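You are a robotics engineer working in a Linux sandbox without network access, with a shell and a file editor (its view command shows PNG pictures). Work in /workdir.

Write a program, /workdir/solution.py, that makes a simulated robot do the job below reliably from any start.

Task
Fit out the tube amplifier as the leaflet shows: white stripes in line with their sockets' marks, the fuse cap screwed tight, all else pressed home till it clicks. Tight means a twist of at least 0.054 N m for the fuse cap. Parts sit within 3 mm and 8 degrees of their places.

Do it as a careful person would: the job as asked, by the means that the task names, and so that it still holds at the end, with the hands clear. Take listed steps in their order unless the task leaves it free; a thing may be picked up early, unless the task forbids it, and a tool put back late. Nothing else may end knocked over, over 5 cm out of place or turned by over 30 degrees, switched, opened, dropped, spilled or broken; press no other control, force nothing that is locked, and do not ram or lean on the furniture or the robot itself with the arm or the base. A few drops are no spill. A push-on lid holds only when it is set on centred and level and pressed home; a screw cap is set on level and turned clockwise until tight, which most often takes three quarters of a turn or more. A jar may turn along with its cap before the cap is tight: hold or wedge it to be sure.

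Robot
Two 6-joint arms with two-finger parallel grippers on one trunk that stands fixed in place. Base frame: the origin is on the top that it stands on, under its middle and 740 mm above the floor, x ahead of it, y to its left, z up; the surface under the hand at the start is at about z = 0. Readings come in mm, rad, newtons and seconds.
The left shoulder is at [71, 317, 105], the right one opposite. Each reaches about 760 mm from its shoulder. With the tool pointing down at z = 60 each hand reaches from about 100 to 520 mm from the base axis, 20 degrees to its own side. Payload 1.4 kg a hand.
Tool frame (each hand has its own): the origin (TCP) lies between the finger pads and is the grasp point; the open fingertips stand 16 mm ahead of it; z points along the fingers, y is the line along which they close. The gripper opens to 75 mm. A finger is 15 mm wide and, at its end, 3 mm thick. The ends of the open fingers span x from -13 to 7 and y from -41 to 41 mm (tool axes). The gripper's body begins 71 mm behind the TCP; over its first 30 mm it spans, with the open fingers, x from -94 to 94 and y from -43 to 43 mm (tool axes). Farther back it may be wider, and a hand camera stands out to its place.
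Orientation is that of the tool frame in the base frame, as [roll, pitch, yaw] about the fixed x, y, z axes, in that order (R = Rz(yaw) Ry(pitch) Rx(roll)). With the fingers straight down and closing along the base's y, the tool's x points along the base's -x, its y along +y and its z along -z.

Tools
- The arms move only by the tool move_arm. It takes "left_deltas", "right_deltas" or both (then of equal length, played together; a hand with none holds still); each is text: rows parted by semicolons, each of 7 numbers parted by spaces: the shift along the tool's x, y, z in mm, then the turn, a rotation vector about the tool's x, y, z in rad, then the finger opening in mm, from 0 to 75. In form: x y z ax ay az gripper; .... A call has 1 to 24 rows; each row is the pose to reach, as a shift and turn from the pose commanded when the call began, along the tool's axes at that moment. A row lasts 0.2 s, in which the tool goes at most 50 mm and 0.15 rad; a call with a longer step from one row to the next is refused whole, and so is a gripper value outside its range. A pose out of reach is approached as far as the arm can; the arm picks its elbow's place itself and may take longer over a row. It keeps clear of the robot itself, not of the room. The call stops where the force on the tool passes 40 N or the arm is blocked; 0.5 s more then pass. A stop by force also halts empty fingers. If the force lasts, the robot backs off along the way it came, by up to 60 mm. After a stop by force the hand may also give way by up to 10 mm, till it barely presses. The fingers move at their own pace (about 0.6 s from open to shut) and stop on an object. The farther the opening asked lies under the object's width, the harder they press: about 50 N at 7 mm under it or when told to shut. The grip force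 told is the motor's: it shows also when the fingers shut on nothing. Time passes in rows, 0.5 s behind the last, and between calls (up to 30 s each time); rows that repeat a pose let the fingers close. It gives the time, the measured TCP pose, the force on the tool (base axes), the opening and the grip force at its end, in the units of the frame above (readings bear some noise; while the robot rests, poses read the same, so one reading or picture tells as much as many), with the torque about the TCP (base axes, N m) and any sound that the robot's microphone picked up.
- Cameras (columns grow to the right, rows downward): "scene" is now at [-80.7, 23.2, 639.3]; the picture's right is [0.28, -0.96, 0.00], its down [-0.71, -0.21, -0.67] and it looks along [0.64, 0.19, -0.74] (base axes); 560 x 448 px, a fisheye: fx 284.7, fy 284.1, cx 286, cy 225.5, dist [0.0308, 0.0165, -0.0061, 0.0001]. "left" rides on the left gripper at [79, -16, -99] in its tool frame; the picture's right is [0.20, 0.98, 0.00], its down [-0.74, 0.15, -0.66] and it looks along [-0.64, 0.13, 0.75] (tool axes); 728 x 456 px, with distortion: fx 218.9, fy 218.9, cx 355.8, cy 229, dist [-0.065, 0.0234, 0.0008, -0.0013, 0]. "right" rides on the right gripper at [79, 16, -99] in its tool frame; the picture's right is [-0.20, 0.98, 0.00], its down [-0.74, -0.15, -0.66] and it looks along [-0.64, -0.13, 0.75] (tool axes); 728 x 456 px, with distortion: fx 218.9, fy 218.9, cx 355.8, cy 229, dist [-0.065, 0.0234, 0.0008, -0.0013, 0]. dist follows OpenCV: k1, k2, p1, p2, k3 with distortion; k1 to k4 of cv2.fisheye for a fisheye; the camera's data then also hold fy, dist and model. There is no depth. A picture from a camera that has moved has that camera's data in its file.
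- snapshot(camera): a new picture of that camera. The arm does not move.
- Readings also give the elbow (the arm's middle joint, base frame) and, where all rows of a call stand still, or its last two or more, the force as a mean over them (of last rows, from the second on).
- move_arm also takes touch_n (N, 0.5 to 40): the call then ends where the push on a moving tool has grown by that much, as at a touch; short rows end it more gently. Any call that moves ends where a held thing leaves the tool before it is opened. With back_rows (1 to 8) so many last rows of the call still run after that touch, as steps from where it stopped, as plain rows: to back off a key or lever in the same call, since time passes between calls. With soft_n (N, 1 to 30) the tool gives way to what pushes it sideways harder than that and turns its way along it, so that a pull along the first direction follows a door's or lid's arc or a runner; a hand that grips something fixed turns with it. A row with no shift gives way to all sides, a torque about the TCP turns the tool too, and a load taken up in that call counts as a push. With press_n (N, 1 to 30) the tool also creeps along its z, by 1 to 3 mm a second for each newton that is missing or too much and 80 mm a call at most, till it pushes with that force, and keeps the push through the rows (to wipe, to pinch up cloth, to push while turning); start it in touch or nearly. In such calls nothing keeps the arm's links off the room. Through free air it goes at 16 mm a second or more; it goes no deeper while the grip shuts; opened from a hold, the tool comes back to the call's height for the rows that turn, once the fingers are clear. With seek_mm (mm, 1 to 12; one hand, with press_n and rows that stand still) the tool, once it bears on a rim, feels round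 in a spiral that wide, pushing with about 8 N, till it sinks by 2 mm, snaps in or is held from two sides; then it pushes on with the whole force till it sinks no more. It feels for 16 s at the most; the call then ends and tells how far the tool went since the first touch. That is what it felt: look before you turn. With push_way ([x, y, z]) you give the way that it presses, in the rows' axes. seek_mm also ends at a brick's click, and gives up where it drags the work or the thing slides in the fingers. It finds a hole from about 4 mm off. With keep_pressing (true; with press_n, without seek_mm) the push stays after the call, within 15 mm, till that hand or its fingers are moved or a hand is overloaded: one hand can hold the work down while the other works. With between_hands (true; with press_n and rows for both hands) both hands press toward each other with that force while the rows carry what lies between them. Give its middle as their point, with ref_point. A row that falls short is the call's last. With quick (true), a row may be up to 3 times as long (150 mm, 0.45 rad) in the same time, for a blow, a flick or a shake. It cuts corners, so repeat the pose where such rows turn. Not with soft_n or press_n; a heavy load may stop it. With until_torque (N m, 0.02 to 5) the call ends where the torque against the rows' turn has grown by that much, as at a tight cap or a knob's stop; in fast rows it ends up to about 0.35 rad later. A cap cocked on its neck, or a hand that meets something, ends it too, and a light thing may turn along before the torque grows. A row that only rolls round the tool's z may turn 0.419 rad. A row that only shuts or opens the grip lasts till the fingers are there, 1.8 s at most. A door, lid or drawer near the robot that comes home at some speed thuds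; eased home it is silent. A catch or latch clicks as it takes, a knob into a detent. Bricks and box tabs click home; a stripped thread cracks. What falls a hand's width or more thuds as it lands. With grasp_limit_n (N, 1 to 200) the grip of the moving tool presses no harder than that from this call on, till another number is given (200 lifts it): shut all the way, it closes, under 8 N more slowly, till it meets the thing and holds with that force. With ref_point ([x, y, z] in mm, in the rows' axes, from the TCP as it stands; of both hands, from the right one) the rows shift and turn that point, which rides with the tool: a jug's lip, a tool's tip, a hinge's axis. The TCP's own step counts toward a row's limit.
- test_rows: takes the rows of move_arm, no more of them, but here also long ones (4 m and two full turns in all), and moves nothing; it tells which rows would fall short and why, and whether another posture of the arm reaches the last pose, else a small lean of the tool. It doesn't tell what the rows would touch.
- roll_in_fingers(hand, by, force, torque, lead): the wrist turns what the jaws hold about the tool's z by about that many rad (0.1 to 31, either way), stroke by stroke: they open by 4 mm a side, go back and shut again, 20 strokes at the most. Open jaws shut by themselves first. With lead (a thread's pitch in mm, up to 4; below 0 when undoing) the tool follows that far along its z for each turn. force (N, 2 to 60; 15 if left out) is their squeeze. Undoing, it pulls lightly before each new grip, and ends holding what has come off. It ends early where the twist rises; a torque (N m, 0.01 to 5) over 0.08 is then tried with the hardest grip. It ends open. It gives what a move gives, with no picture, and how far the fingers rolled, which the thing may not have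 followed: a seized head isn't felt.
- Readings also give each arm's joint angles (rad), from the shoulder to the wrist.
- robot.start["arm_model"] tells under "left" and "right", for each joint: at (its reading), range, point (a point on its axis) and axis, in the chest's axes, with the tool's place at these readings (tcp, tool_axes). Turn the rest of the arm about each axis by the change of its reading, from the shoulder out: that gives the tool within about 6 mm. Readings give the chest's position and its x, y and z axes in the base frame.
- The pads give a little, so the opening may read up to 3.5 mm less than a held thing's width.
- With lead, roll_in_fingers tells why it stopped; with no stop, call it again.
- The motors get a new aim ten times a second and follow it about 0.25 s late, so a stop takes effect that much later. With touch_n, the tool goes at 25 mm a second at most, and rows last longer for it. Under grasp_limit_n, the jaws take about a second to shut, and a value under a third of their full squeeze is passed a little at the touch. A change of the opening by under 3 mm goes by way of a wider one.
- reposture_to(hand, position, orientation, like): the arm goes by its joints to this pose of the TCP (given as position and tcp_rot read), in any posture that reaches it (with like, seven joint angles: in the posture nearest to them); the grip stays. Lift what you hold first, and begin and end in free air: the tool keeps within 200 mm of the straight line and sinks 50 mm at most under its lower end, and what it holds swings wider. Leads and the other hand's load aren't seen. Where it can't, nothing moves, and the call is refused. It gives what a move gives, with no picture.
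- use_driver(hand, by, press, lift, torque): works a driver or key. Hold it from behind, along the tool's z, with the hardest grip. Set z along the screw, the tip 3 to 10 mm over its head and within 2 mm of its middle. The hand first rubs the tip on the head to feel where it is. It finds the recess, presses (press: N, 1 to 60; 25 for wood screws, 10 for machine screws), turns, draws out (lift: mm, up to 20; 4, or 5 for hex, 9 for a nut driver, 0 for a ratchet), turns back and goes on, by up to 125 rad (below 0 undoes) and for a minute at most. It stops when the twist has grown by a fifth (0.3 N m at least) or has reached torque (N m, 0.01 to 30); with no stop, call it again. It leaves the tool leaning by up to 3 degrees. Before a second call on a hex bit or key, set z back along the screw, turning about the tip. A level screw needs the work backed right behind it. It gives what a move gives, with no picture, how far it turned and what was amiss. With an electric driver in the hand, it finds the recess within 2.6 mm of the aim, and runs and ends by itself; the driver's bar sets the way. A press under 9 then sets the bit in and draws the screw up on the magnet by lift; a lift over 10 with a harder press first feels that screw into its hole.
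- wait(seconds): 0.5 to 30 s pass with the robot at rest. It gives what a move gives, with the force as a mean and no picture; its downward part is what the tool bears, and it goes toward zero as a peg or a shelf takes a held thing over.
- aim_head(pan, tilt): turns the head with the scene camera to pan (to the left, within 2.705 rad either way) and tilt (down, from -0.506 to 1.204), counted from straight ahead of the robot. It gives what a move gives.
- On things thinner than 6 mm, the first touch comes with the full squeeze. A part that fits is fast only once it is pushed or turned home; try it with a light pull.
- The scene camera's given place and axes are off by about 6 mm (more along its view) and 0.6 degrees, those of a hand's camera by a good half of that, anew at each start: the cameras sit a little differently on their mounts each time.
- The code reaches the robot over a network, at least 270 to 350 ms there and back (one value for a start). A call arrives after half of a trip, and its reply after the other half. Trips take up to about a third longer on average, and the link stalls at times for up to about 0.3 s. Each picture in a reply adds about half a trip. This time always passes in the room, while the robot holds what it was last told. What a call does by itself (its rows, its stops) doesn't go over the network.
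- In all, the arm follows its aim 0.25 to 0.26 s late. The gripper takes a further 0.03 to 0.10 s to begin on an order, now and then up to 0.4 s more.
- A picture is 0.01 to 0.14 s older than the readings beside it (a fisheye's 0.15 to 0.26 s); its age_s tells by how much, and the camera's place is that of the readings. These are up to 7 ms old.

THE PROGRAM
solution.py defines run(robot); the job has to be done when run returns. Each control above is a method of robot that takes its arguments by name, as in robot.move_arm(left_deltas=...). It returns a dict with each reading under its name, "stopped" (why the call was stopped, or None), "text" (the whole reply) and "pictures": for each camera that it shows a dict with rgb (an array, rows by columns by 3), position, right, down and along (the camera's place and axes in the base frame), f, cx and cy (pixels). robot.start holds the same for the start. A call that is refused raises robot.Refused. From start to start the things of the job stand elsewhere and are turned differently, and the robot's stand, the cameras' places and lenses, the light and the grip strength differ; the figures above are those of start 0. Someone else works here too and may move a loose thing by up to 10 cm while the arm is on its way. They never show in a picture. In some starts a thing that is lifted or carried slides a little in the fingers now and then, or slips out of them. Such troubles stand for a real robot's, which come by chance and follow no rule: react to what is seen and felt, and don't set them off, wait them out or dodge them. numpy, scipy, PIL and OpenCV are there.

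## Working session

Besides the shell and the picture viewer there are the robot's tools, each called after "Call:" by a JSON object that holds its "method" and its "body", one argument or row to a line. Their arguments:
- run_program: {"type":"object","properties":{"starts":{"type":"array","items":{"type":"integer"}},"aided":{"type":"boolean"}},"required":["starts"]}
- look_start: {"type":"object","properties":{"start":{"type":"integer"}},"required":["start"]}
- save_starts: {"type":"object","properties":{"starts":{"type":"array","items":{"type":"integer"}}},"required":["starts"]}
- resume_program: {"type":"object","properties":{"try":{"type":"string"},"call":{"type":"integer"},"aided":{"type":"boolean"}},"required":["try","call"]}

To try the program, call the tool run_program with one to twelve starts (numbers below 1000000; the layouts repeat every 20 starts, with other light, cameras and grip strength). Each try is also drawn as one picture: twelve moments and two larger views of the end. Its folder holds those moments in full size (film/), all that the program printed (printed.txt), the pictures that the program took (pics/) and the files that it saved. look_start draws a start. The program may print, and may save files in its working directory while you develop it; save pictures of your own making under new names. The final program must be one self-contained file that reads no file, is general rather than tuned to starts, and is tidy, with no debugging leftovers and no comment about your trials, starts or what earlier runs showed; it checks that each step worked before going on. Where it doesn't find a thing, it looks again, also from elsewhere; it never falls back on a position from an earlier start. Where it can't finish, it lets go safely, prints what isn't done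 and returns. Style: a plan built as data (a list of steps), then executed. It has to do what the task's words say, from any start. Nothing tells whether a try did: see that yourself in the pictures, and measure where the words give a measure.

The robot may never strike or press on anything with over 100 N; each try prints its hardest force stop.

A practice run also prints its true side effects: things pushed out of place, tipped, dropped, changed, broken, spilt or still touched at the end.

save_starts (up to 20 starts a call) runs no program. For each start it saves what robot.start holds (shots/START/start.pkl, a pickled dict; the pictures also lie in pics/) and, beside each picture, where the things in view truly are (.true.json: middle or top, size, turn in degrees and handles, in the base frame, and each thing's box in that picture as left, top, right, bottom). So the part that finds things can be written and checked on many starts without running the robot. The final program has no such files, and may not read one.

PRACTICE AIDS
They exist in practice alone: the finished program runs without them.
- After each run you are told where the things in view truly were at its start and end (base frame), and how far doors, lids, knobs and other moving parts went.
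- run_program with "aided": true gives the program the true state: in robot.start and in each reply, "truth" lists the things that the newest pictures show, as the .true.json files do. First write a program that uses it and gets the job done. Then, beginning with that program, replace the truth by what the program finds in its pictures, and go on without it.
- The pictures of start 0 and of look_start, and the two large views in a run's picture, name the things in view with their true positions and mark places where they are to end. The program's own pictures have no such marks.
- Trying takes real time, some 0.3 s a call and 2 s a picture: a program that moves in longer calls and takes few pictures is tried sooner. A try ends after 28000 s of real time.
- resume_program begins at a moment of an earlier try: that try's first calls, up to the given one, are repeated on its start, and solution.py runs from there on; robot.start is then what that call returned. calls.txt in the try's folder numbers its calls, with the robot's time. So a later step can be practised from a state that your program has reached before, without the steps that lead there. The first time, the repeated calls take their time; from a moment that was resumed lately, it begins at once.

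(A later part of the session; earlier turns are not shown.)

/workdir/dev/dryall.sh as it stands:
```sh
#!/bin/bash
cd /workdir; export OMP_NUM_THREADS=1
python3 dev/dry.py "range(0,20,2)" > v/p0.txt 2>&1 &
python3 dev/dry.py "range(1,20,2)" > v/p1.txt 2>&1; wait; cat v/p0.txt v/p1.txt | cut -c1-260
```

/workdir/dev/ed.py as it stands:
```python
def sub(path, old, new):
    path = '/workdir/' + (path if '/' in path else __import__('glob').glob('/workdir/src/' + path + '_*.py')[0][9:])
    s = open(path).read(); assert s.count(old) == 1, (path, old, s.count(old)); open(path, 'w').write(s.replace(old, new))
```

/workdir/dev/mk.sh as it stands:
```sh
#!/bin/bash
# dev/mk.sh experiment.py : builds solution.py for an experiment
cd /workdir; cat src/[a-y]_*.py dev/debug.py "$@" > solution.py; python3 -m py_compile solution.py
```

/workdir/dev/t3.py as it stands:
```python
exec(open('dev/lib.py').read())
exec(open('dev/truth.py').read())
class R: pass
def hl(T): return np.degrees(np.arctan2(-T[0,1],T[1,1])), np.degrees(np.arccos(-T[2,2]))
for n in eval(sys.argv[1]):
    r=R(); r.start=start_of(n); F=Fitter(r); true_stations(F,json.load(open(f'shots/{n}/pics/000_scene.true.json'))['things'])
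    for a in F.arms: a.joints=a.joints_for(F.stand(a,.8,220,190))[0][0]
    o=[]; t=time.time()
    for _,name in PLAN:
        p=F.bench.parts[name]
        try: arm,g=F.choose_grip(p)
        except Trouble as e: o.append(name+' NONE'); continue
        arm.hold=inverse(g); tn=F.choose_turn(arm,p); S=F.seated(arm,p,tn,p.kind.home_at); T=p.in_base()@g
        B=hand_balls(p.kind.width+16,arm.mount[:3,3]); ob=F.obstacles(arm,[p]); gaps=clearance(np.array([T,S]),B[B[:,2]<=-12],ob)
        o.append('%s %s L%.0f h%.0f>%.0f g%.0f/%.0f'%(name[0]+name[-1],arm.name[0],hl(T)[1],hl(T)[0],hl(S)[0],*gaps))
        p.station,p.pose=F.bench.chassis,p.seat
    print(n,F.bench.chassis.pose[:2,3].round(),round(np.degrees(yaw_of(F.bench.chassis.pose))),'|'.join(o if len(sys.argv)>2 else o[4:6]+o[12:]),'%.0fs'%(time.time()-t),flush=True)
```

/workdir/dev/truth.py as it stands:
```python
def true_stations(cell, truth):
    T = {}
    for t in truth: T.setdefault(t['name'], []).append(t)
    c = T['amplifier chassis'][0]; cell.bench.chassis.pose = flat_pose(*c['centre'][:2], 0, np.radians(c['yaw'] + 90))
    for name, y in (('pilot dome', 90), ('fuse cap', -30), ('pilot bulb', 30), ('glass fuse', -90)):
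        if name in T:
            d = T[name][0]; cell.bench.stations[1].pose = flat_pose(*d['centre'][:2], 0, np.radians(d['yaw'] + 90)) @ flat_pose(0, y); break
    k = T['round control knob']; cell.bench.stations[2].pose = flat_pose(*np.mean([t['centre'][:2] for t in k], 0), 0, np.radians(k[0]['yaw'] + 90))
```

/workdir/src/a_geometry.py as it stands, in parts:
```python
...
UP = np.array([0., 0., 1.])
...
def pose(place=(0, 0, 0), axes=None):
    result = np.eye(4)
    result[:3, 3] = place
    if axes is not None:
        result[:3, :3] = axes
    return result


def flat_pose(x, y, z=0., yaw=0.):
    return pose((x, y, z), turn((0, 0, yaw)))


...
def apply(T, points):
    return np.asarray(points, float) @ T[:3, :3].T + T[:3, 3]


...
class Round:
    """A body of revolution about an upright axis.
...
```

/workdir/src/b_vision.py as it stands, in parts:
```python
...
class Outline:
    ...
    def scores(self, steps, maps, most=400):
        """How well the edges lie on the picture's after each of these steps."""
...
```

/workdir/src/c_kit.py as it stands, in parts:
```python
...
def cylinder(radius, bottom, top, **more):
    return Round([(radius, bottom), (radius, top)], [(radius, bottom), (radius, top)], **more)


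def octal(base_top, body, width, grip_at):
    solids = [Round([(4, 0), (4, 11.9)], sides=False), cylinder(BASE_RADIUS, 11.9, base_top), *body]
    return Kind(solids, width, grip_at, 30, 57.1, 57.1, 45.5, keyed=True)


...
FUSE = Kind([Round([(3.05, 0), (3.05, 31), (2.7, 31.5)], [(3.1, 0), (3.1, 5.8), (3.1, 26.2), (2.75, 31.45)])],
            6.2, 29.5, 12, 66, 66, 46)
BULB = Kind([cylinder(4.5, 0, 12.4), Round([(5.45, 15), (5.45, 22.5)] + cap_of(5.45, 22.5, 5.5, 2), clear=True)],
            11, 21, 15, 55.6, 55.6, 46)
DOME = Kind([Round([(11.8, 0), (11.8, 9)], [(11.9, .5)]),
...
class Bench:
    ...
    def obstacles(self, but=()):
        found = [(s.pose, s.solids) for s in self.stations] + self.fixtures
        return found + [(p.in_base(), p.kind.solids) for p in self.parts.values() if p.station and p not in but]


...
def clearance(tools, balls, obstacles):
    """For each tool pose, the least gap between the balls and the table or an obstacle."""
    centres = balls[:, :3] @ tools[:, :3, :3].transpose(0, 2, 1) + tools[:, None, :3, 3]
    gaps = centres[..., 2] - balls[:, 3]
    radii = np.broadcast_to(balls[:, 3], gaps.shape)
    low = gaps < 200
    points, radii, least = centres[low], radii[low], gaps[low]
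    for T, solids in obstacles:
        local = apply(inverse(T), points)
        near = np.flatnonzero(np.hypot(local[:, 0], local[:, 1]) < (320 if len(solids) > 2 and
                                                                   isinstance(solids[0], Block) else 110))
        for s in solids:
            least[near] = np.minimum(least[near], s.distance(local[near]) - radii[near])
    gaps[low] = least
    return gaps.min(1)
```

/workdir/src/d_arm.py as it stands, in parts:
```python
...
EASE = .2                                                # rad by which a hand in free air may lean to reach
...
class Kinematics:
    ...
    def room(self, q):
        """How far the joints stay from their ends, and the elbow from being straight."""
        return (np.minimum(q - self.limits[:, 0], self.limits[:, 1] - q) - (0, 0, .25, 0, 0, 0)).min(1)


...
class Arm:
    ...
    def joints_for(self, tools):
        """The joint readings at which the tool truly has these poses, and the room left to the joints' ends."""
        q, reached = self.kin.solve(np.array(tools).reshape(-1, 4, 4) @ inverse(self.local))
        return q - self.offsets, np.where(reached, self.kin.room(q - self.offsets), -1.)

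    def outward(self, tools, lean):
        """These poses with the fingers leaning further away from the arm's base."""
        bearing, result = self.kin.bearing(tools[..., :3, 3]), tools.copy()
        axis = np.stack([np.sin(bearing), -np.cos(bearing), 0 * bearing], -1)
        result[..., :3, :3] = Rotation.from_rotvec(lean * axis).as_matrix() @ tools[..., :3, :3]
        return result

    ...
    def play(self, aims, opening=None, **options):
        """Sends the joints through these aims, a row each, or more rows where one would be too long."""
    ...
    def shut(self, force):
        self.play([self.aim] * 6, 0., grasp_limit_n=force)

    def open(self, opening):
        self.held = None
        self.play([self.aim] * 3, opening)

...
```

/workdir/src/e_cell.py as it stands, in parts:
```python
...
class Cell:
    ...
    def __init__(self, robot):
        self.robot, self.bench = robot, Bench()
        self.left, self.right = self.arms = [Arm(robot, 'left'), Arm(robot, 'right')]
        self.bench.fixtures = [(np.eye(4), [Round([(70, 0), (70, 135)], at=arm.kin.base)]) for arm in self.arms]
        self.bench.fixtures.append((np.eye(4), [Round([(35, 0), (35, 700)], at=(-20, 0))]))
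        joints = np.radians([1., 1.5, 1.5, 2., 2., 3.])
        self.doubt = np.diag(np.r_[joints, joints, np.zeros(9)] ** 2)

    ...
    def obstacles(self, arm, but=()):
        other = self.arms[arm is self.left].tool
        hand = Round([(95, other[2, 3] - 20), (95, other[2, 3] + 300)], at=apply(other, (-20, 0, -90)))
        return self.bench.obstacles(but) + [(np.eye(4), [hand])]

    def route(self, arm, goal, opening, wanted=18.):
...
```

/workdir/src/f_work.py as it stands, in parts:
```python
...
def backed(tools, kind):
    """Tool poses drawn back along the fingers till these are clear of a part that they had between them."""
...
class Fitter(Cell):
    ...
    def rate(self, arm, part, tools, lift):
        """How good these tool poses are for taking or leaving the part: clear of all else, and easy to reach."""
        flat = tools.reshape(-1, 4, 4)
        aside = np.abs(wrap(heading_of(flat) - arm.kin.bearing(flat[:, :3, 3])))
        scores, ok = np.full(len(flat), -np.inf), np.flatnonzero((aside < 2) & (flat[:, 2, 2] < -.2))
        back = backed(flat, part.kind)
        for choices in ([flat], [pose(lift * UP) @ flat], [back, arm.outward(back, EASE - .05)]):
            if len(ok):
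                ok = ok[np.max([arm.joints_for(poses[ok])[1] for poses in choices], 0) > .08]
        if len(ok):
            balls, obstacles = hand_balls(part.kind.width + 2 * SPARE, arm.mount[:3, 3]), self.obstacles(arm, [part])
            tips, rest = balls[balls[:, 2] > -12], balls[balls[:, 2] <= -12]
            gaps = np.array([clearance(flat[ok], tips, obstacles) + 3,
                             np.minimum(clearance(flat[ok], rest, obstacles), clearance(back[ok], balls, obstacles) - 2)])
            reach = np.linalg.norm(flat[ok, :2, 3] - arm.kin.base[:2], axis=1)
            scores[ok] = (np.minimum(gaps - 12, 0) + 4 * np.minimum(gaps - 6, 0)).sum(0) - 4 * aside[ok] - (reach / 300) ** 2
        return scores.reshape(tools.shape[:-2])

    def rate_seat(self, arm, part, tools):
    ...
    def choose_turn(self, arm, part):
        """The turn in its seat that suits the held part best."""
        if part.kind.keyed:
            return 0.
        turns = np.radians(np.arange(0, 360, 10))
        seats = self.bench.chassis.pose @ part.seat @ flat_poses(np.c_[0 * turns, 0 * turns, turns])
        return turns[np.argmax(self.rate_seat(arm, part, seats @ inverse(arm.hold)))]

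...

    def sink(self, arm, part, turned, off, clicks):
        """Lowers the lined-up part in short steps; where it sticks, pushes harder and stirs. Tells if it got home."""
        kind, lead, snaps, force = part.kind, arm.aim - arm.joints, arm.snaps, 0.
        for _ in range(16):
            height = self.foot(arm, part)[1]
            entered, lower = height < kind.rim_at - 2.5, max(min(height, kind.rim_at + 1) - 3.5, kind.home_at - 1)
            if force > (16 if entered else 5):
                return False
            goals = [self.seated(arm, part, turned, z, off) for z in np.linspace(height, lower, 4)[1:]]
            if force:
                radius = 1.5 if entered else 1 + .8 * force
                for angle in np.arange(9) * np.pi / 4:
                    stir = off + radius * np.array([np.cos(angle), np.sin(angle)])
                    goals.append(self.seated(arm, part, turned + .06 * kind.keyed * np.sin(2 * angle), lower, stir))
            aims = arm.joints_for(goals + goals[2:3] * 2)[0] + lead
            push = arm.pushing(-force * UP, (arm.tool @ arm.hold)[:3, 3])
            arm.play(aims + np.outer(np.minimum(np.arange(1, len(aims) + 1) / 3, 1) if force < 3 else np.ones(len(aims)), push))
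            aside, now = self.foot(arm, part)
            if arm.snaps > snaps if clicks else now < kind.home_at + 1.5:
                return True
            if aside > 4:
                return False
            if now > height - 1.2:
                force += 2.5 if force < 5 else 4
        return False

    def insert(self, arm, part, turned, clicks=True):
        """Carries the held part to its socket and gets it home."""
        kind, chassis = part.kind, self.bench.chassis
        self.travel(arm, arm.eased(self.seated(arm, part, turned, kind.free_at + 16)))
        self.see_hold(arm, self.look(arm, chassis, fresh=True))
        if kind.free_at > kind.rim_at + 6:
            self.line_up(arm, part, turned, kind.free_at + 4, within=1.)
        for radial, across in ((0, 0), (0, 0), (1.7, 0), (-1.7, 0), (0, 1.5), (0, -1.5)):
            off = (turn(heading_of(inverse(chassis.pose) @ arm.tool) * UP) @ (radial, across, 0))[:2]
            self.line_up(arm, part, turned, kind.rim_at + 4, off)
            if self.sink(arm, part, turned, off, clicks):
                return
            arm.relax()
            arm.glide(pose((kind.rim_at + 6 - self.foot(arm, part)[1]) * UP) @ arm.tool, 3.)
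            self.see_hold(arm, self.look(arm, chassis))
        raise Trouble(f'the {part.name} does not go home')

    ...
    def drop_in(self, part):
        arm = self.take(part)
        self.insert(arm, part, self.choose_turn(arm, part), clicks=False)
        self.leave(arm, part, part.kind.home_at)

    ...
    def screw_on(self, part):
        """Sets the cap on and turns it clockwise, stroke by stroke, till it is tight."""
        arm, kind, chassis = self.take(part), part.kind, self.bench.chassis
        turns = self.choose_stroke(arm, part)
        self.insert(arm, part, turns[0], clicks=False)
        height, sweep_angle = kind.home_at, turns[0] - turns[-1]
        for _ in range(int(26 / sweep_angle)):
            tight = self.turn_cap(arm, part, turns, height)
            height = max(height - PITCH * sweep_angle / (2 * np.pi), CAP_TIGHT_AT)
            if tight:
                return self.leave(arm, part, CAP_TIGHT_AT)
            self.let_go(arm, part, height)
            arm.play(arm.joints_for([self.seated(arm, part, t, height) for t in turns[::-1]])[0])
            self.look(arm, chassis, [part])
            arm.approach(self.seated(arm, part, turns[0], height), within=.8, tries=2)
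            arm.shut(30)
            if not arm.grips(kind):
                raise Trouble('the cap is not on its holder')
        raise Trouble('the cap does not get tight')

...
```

View /workdir/start0/pics/000_scene.png

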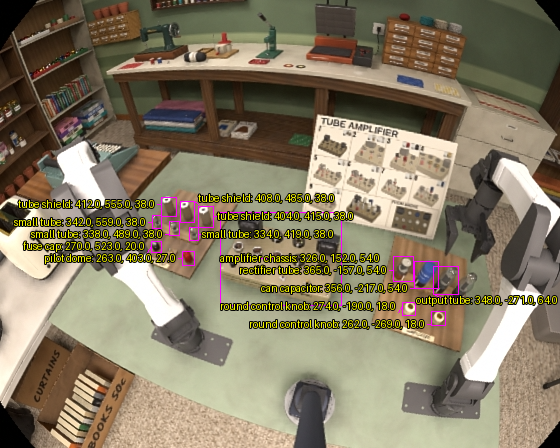

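```bash
cd /workdir && export OMP_NUM_THREADS=1 && python3 - <<'E'
exec(open('/workdir/dev/ed.py').read())
sub('d', """        self.play([self.aim] * 6, 0., grasp_limit_n=force)""", """        self.play([self.joints + self.sag] * 6, 0., grasp_limit_n=force)""")
sub('c', "6.2, 29.5, 12, 66, 66, 46)", "6.2, 31, 12, 66, 66, 46)")
sub('c', "11, 21, 15, 55.6, 55.6, 46)", "11, 22.5, 15, 55.6, 55.6, 46)")
sub('c', "30, 57.1, 57.1, 45.5, keyed=True)", "30, 57.1, 57.1, 47, keyed=True)")
sub('e', """        self.bench.fixtures = [(np.eye(4), [Round([(70, 0), (70, 135)], at=arm.kin.base)]) for arm in self.arms]
        self.bench.fixtures.append((np.eye(4), [Round([(35, 0), (35, 700)], at=(-20, 0))]))
""", """        self.bench.fixtures = [(flat_pose(*arm.kin.base[:2]), [cylinder(58, 0, 135)]) for arm in self.arms]
        self.bench.fixtures.append((flat_pose(-20, 0), [cylinder(35, 0, 700)]))
""")
sub('e', """        other = self.arms[arm is self.left].tool
        hand = Round([(95, other[2, 3] - 20), (95, other[2, 3] + 300)], at=apply(other, (-20, 0, -90)))
        return self.bench.obstacles(but) + [(np.eye(4), [hand])]
""", """        other = self.arms[arm is self.left].tool
        hand = flat_pose(*apply(other, (-20, 0, -90))[:2], other[2, 3]), [cylinder(80, -20, 300)]
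        return self.bench.obstacles(but) + [hand]
""")
sub('c', """        near = np.flatnonzero(np.hypot(local[:, 0], local[:, 1]) < (320 if len(solids) > 2 and
                                                                   isinstance(solids[0], Block) else 110))
""", """        near = np.flatnonzero(np.hypot(local[:, 0], local[:, 1]) < (320 if isinstance(solids[0], Block) else 140))
""")
sub('f', """        back = backed(flat, part.kind)
        for choices in ([flat], [pose(lift * UP) @ flat], [back, arm.outward(back, EASE - .05)]):
            if len(ok):
                ok = ok[np.max([arm.joints_for(poses[ok])[1] for poses in choices], 0) > .08]
""", """        back, room = backed(flat, part.kind), np.ones(len(flat))
        for choices in ([flat], [pose(lift * UP) @ flat], [back, arm.outward(back, EASE - .05)]):
            if len(ok):
                room[ok] = np.minimum(room[ok], np.max([arm.joints_for(poses[ok])[1] for poses in choices], 0))
                ok = ok[room[ok] > .08]
""")
sub('f', """ - 4 * aside[ok] - (reach / 300) ** 2
""", """ - 4 * aside[ok] - (reach / 300) ** 2
            scores[ok] -= 80 * np.maximum(.28 - room[ok], 0)
""")
sub('f', """    def sink(self, arm, part, turned, off, clicks):""", """    def sink(self, arm, part, turned, off, slack):""")
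sub('f', """if arm.snaps > snaps if clicks else now < kind.home_at + 1.5:""", """if now < kind.home_at + slack if slack else arm.snaps > snaps:""")
sub('f', """    def insert(self, arm, part, turned, clicks=True):
        \"\"\"Carries the held part to its socket and gets it home.\"\"\"""", """    def insert(self, arm, part, turned, slack=None):
        \"\"\"Carries the held part to its socket and gets it home: till it clicks, or else to within slack mm.\"\"\"""")
sub('f', "self.sink(arm, part, turned, off, clicks)", "self.sink(arm, part, turned, off, slack)")
sub('f', "self.choose_turn(arm, part), clicks=False)", "self.choose_turn(arm, part), slack=3.5)")
sub('f', "turns[0], clicks=False)", "turns[0], slack=1.5)")
E
sed -i 's/gaps=clearance(np.array(\[T,S\]),B\[B\[:,2\]<=-12\],ob)/gaps=clearance(np.array([T,S]),B[B[:,2]<=-12],ob); rm=arm.joints_for([pose(22*UP)@T,pose((p.kind.free_at-p.kind.home_at+8)*UP)@S])[1]/; s/g%.0f\/%.0f'"'"'%(\(.*\),\*gaps))/g%.0f\/%.0f r%.0f\/%.0f'"'"'%(\1,*gaps,*100*rm))/' dev/t3.py; (python3 dev/t3.py "range(0,10)" > v/p0.txt &  python3 dev/t3.py "range(10,20)" > v/p1.txt; wait); cat v/p0.txt v/p1.txt
```

```text
0 [326. 152.] 0 k1 l L20 h-48>-40 g15/18 r31/67|k2 r L10 h72>60 g14/21 r50/32|rr l L35 h-23>-50 g13/17 r56/76|cr l L45 h-58>-0 g13/12 r78/78|o1 r L20 h72>20 g12/48 r34/33|o2 r L25 h27>60 g70/11 r70/42 8s
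1 [300. 167.] -6 k1 l L20 h-79>-36 g15/16 r49/57|k2 r L10 h81>64 g14/24 r36/31|rr l L30 h-14>-56 g12/19 r40/62|cr l L45 h-49>-6 g13/12 r100/65|o1 r L20 h81>14 g12/48 r27/28|o2 l L50 h-64>-46 g55/14 r83/42 7s
2 [315. 152.] 10 k1 l L20 h-79>-40 g15/23 r50/68|k2 r L10 h81>60 g14/20 r36/34|rr l L30 h-14>-40 g12/19 r40/71|cr l L45 h-49>10 g13/12 r102/81|o1 r L45 h51>-0 g13/53 r54/64|o2 l L45 h-74>-40 g60/16 r62/58 7s
3 [374. 175.] 13 k1 l L20 h-79>-27 g15/18 r35/71|k2 r L15 h81>53 g13/22 r51/33|rr l L30 h-14>-37 g12/19 r33/70|cr l L45 h-49>13 g13/12 r85/93|o1 r L30 h71>23 g13/50 r37/50|o2 l L50 h-64>-27 g55/14 r63/59 7s
4 [374. 175.] -16 k1 l L20 h-85>-26 g15/19 r44/70|k2 r L15 h75>64 g13/26 r47/31|rr l L30 h-20>-66 g12/19 r43/49|cr l L45 h-55>-16 g13/12 r91/79|o1 r L35 h65>-6 g17/54 r44/29|o2 l L55 h-60>-46 g43/12 r90/47 7s
5 [361. 188.] -1 k1 l L20 h-83>-31 g15/16 r41/70|k2 r L15 h77>59 g13/24 r45/32|rr l L30 h-18>-51 g12/19 r38/61|cr l L45 h-53>-1 g13/12 r88/78|o1 r L30 h67>9 g13/50 r39/37|o2 l L50 h-68>-41 g54/14 r66/53 7s
6 [353. 154.] -6 k1 r L20 h-4>64 g15/26 r36/41|k2 r L10 h-94>64 g16/24 r48/27|rr l L40 h-39>-76 g17/15 r44/54|cr l L50 h-54>-6 g17/12 r48/71|o1 r L45 h46>-16 g13/53 r51/28|o2 r L25 h31>54 g70/11 r62/37 8s
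7 [331. 179.] 4 k1 l L25 h-74>-36 g13/16 r59/57|k2 r L15 h76>64 g13/24 r43/40|rr l L35 h-19>-46 g13/17 r50/75|cr l L45 h-54>4 g13/12 r78/75|o1 r L30 h66>14 g13/50 r36/46|o2 l L50 h-69>-36 g55/14 r53/47 8s
8 [309. 158.] -2 k1 l L15 h-96>-42 g17/21 r36/59|k2 r L10 h74>68 g14/24 r35/33|rr l L25 h-21>-52 g11/21 r38/56|cr l L45 h-56>-2 g13/12 r111/71|o1 r L20 h74>18 g12/48 r32/32|o2 r L25 h29>58 g41/11 r58/44 9s
9 [309. 174.] -17 k1 l L15 h-96>-37 g17/18 r29/57|k2 l L30 h-76>-47 g15/15 r39/47|rr l L25 h-21>-67 g11/21 r33/47|cr l L45 h-56>-17 g13/12 r104/62|o1 r L25 h74>3 g15/51 r31/25|o2 r L25 h29>43 g53/11 r61/36 9s
10 [275. 168.] -15 k1 l L20 h-79>-45 g15/13 r27/50|k2 r L10 h81>75 g14/27 r36/31|rr l L35 h-14>-65 g13/17 r43/63|cr l L45 h-49>-15 g13/12 r85/57|o1 r L25 h81>5 g15/51 r22/28|o2 l L50 h-64>-55 g55/14 r63/38 8s
11 [289. 183.] -5 k1 l L15 h-85>-35 g17/19 r29/56|k2 r L10 h85>65 g14/24 r40/28|rr l L25 h-10>-55 g11/21 r28/53|cr l L45 h-45>-5 g13/12 r105/60|o1 r L40 h65>-5 g15/53 r43/31|o2 l L45 h-70>-55 g59/16 r70/50 7s
12 [327. 175.] 9 k1 r L20 h24>69 g15/22 r43/43|k2 r L25 h34>59 g13/28 r36/72|rr l L35 h-11>-41 g13/17 r34/78|cr l L45 h-46>9 g13/12 r69/77|o1 r L35 h64>9 g12/50 r42/53|o2 l L50 h-61>-31 g55/14 r41/47 7s
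13 [344. 152.] 2 k1 r L15 h8>62 g13/18 r44/26|k2 r L10 h-92>62 g16/21 r49/30|rr l L40 h-27>-58 g15/13 r34/78|cr l L50 h-52>2 g17/12 r55/74|o1 r L45 h48>-8 g13/53 r51/49|o2 r L25 h33>62 g70/11 r62/38 7s
14 [349. 157.] -16 k1 l L25 h-68>-36 g13/15 r60/60|k2 r L15 h72>64 g13/26 r43/41|rr l L35 h-23>-66 g13/17 r53/62|cr l L45 h-58>-16 g13/12 r76/75|o1 r L30 h62>-6 g13/50 r40/27|o2 r L25 h27>44 g70/11 r68/36 7s
15 [321. 179.] -3 k1 l L25 h-68>-33 g13/14 r59/53|k2 r L15 h82>67 g13/26 r52/41|rr l L35 h-13>-53 g13/17 r46/70|cr l L45 h-48>-3 g13/12 r80/69|o1 r L30 h72>7 g13/50 r35/39|o2 l L50 h-63>-43 g56/14 r55/45 7s
16 [348. 158.] -17 k1 l L20 h-77>-37 g15/17 r41/68|k2 r L15 h83>63 g13/26 r50/41|rr l L30 h-12>-67 g12/19 r35/53|cr l L45 h-47>-17 g13/12 r90/75|o1 r L30 h73>-7 g13/50 r36/25|o2 r L25 h38>43 g70/11 r67/36 7s
17 [301. 163.] -24 k1 l L25 h-71>-34 g13/19 r59/47|k2 r L10 h79>66 g14/27 r36/27|rr l L35 h-16>-74 g13/17 r44/57|cr l L45 h-51>-24 g13/12 r82/60|o1 r L20 h89>6 g19/50 r19/22|o2 l L50 h-66>-64 g54/14 r60/46 8s
18 [324. 183.] -20 k1 l L15 h-98>-30 g17/19 r33/58|k2 l L30 h-78>-40 g15/16 r50/47|rr l L25 h-23>-70 g11/21 r37/43|cr l L45 h-58>-20 g13/12 r108/63|o1 r L25 h82>10 g22/52 r25/29|o2 r L25 h27>40 g43/11 r58/28 8s
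19 [367. 157.] 14 k1 l L20 h-80>-36 g15/23 r40/71|k2 r L25 h30>54 g13/27 r35/71|rr l L30 h-15>-36 g12/19 r37/72|cr l L45 h-50>14 g13/12 r87/91|o1 r L30 h70>24 g13/50 r39/55|o2 l L50 h-65>-26 g55/14 r65/60 9s
```

```bash
cd /workdir && export OMP_NUM_THREADS=1 && dev/dryall.sh && dev/mk.sh
```

```text
0 FAIL output tube 1 Trouble('there is no way to grip the output tube 1') choose_grip:73 < take:92 < press_in:219 < <module>:49
2 FAIL output tube 1 Trouble('there is no way to grip the output tube 1') choose_grip:73 < take:92 < press_in:219 < <module>:49
4 FAIL output tube 1 Trouble('there is no way to grip the output tube 1') choose_grip:73 < take:92 < press_in:219 < <module>:49
6 FAIL output tube 1 Trouble('there is no way to grip the output tube 1') choose_grip:73 < take:92 < press_in:219 < <module>:49
8 FAIL output tube 1 Trouble('there is no way to grip the output tube 1') choose_grip:73 < take:92 < press_in:219 < <module>:49
10 FAIL output tube 1 Trouble('there is no way to grip the output tube 1') choose_grip:73 < take:92 < press_in:219 < <module>:49
12 FAIL output tube 1 Trouble('there is no way to grip the output tube 1') choose_grip:73 < take:92 < press_in:219 < <module>:49
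14 FAIL output tube 1 Trouble('there is no way to grip the output tube 1') choose_grip:73 < take:92 < press_in:219 < <module>:49
16 FAIL output tube 1 Trouble('there is no way to grip the output tube 1') choose_grip:73 < take:92 < press_in:219 < <module>:49
18 FAIL output tube 1 Trouble('there is no way to grip the output tube 1') choose_grip:73 < take:92 < press_in:219 < <module>:49
1 FAIL output tube 1 Trouble('there is no way to grip the output tube 1') choose_grip:73 < take:92 < press_in:219 < <module>:49
3 FAIL output tube 1 Trouble('there is no way to grip the output tube 1') choose_grip:73 < take:92 < press_in:219 < <module>:49
5 FAIL output tube 1 Trouble('there is no way to grip the output tube 1') choose_grip:73 < take:92 < press_in:219 < <module>:49
7 FAIL output tube 1 Trouble('there is no way to grip the output tube 1') choose_grip:73 < take:92 < press_in:219 < <module>:49
9 FAIL output tube 1 Trouble('there is no way to grip the output tube 1') choose_grip:73 < take:92 < press_in:219 < <module>:49
11 FAIL output tube 1 Trouble('there is no way to grip the output tube 1') choose_grip:73 < take:92 < press_in:219 < <module>:49
13 FAIL output tube 1 Trouble('there is no way to grip the output tube 1') choose_grip:73 < take:92 < press_in:219 < <module>:49
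15 FAIL output tube 1 Trouble('there is no way to grip the output tube 1') choose_grip:73 < take:92 < press_in:219 < <module>:49
17 FAIL output tube 1 Trouble('there is no way to grip the output tube 1') choose_grip:73 < take:92 < press_in:219 < <module>:49
19 FAIL output tube 1 Trouble('there is no way to grip the output tube 1') choose_grip:73 < take:92 < press_in:219 < <module>:49
```

```bash
cd /workdir && export OMP_NUM_THREADS=1 && python3 - <<'E'
exec(open('/workdir/dev/ed.py').read())
sub('f', "arm.mount[:3, 3]), self.obstacles(arm, [part])", "arm.mount[:3, 3]), self.bench.obstacles([part])")
E
dev/dryall.sh && dev/mk.sh
```

```text
0 ok sim 846 calls 326 pics 107 worst gap (1.7, 'fuse cap', ['<module>', 'screw_on', 'turn_cap']) cpu 14
2 ok sim 879 calls 338 pics 108 worst gap (1.8, 'fuse cap', ['<module>', 'screw_on', 'turn_cap']) cpu 15
4 ok sim 849 calls 328 pics 107 worst gap (1.7, 'fuse cap', ['<module>', 'screw_on', 'turn_cap']) cpu 14
6 ok sim 845 calls 327 pics 107 worst gap (1.7, 'fuse cap', ['<module>', 'screw_on', 'turn_cap']) cpu 14
8 ok sim 849 calls 329 pics 107 worst gap (1.8, 'fuse cap', ['<module>', 'screw_on', 'turn_cap']) cpu 14
10 ok sim 858 calls 331 pics 107 worst gap (1.8, 'fuse cap', ['<module>', 'screw_on', 'turn_cap']) cpu 14
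12 ok sim 854 calls 328 pics 107 worst gap (1.7, 'fuse cap', ['<module>', 'screw_on', 'turn_cap']) cpu 14
14 ok sim 844 calls 327 pics 107 worst gap (1.7, 'fuse cap', ['<module>', 'screw_on', 'turn_cap']) cpu 14
16 ok sim 844 calls 328 pics 107 worst gap (1.7, 'fuse cap', ['<module>', 'screw_on', 'turn_cap']) cpu 14
18 ok sim 831 calls 324 pics 107 worst gap (1.7, 'fuse cap', ['<module>', 'screw_on', 'turn_cap']) cpu 15
1 ok sim 865 calls 331 pics 107 worst gap (1.8, 'fuse cap', ['<module>', 'screw_on', 'turn_cap']) cpu 15
3 ok sim 853 calls 327 pics 107 worst gap (1.7, 'fuse cap', ['<module>', 'screw_on', 'turn_cap']) cpu 15
5 ok sim 856 calls 331 pics 107 worst gap (1.8, 'fuse cap', ['<module>', 'screw_on', 'turn_cap']) cpu 14
7 ok sim 859 calls 331 pics 107 worst gap (1.8, 'fuse cap', ['<module>', 'screw_on', 'turn_cap']) cpu 14
9 ok sim 832 calls 325 pics 107 worst gap (1.7, 'fuse cap', ['<module>', 'screw_on', 'turn_cap']) cpu 14
11 ok sim 877 calls 339 pics 108 worst gap (1.8, 'fuse cap', ['<module>', 'screw_on', 'turn_cap']) cpu 15
13 ok sim 849 calls 328 pics 107 worst gap (1.8, 'fuse cap', ['<module>', 'screw_on', 'turn_cap']) cpu 14
15 ok sim 858 calls 331 pics 107 worst gap (1.8, 'fuse cap', ['<module>', 'screw_on', 'turn_cap']) cpu 14
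17 ok sim 859 calls 331 pics 107 worst gap (1.7, 'fuse cap', ['<module>', 'screw_on', 'turn_cap']) cpu 13
19 ok sim 855 calls 328 pics 107 worst gap (1.7, 'fuse cap', ['<module>', 'screw_on', 'turn_cap']) cpu 15
```

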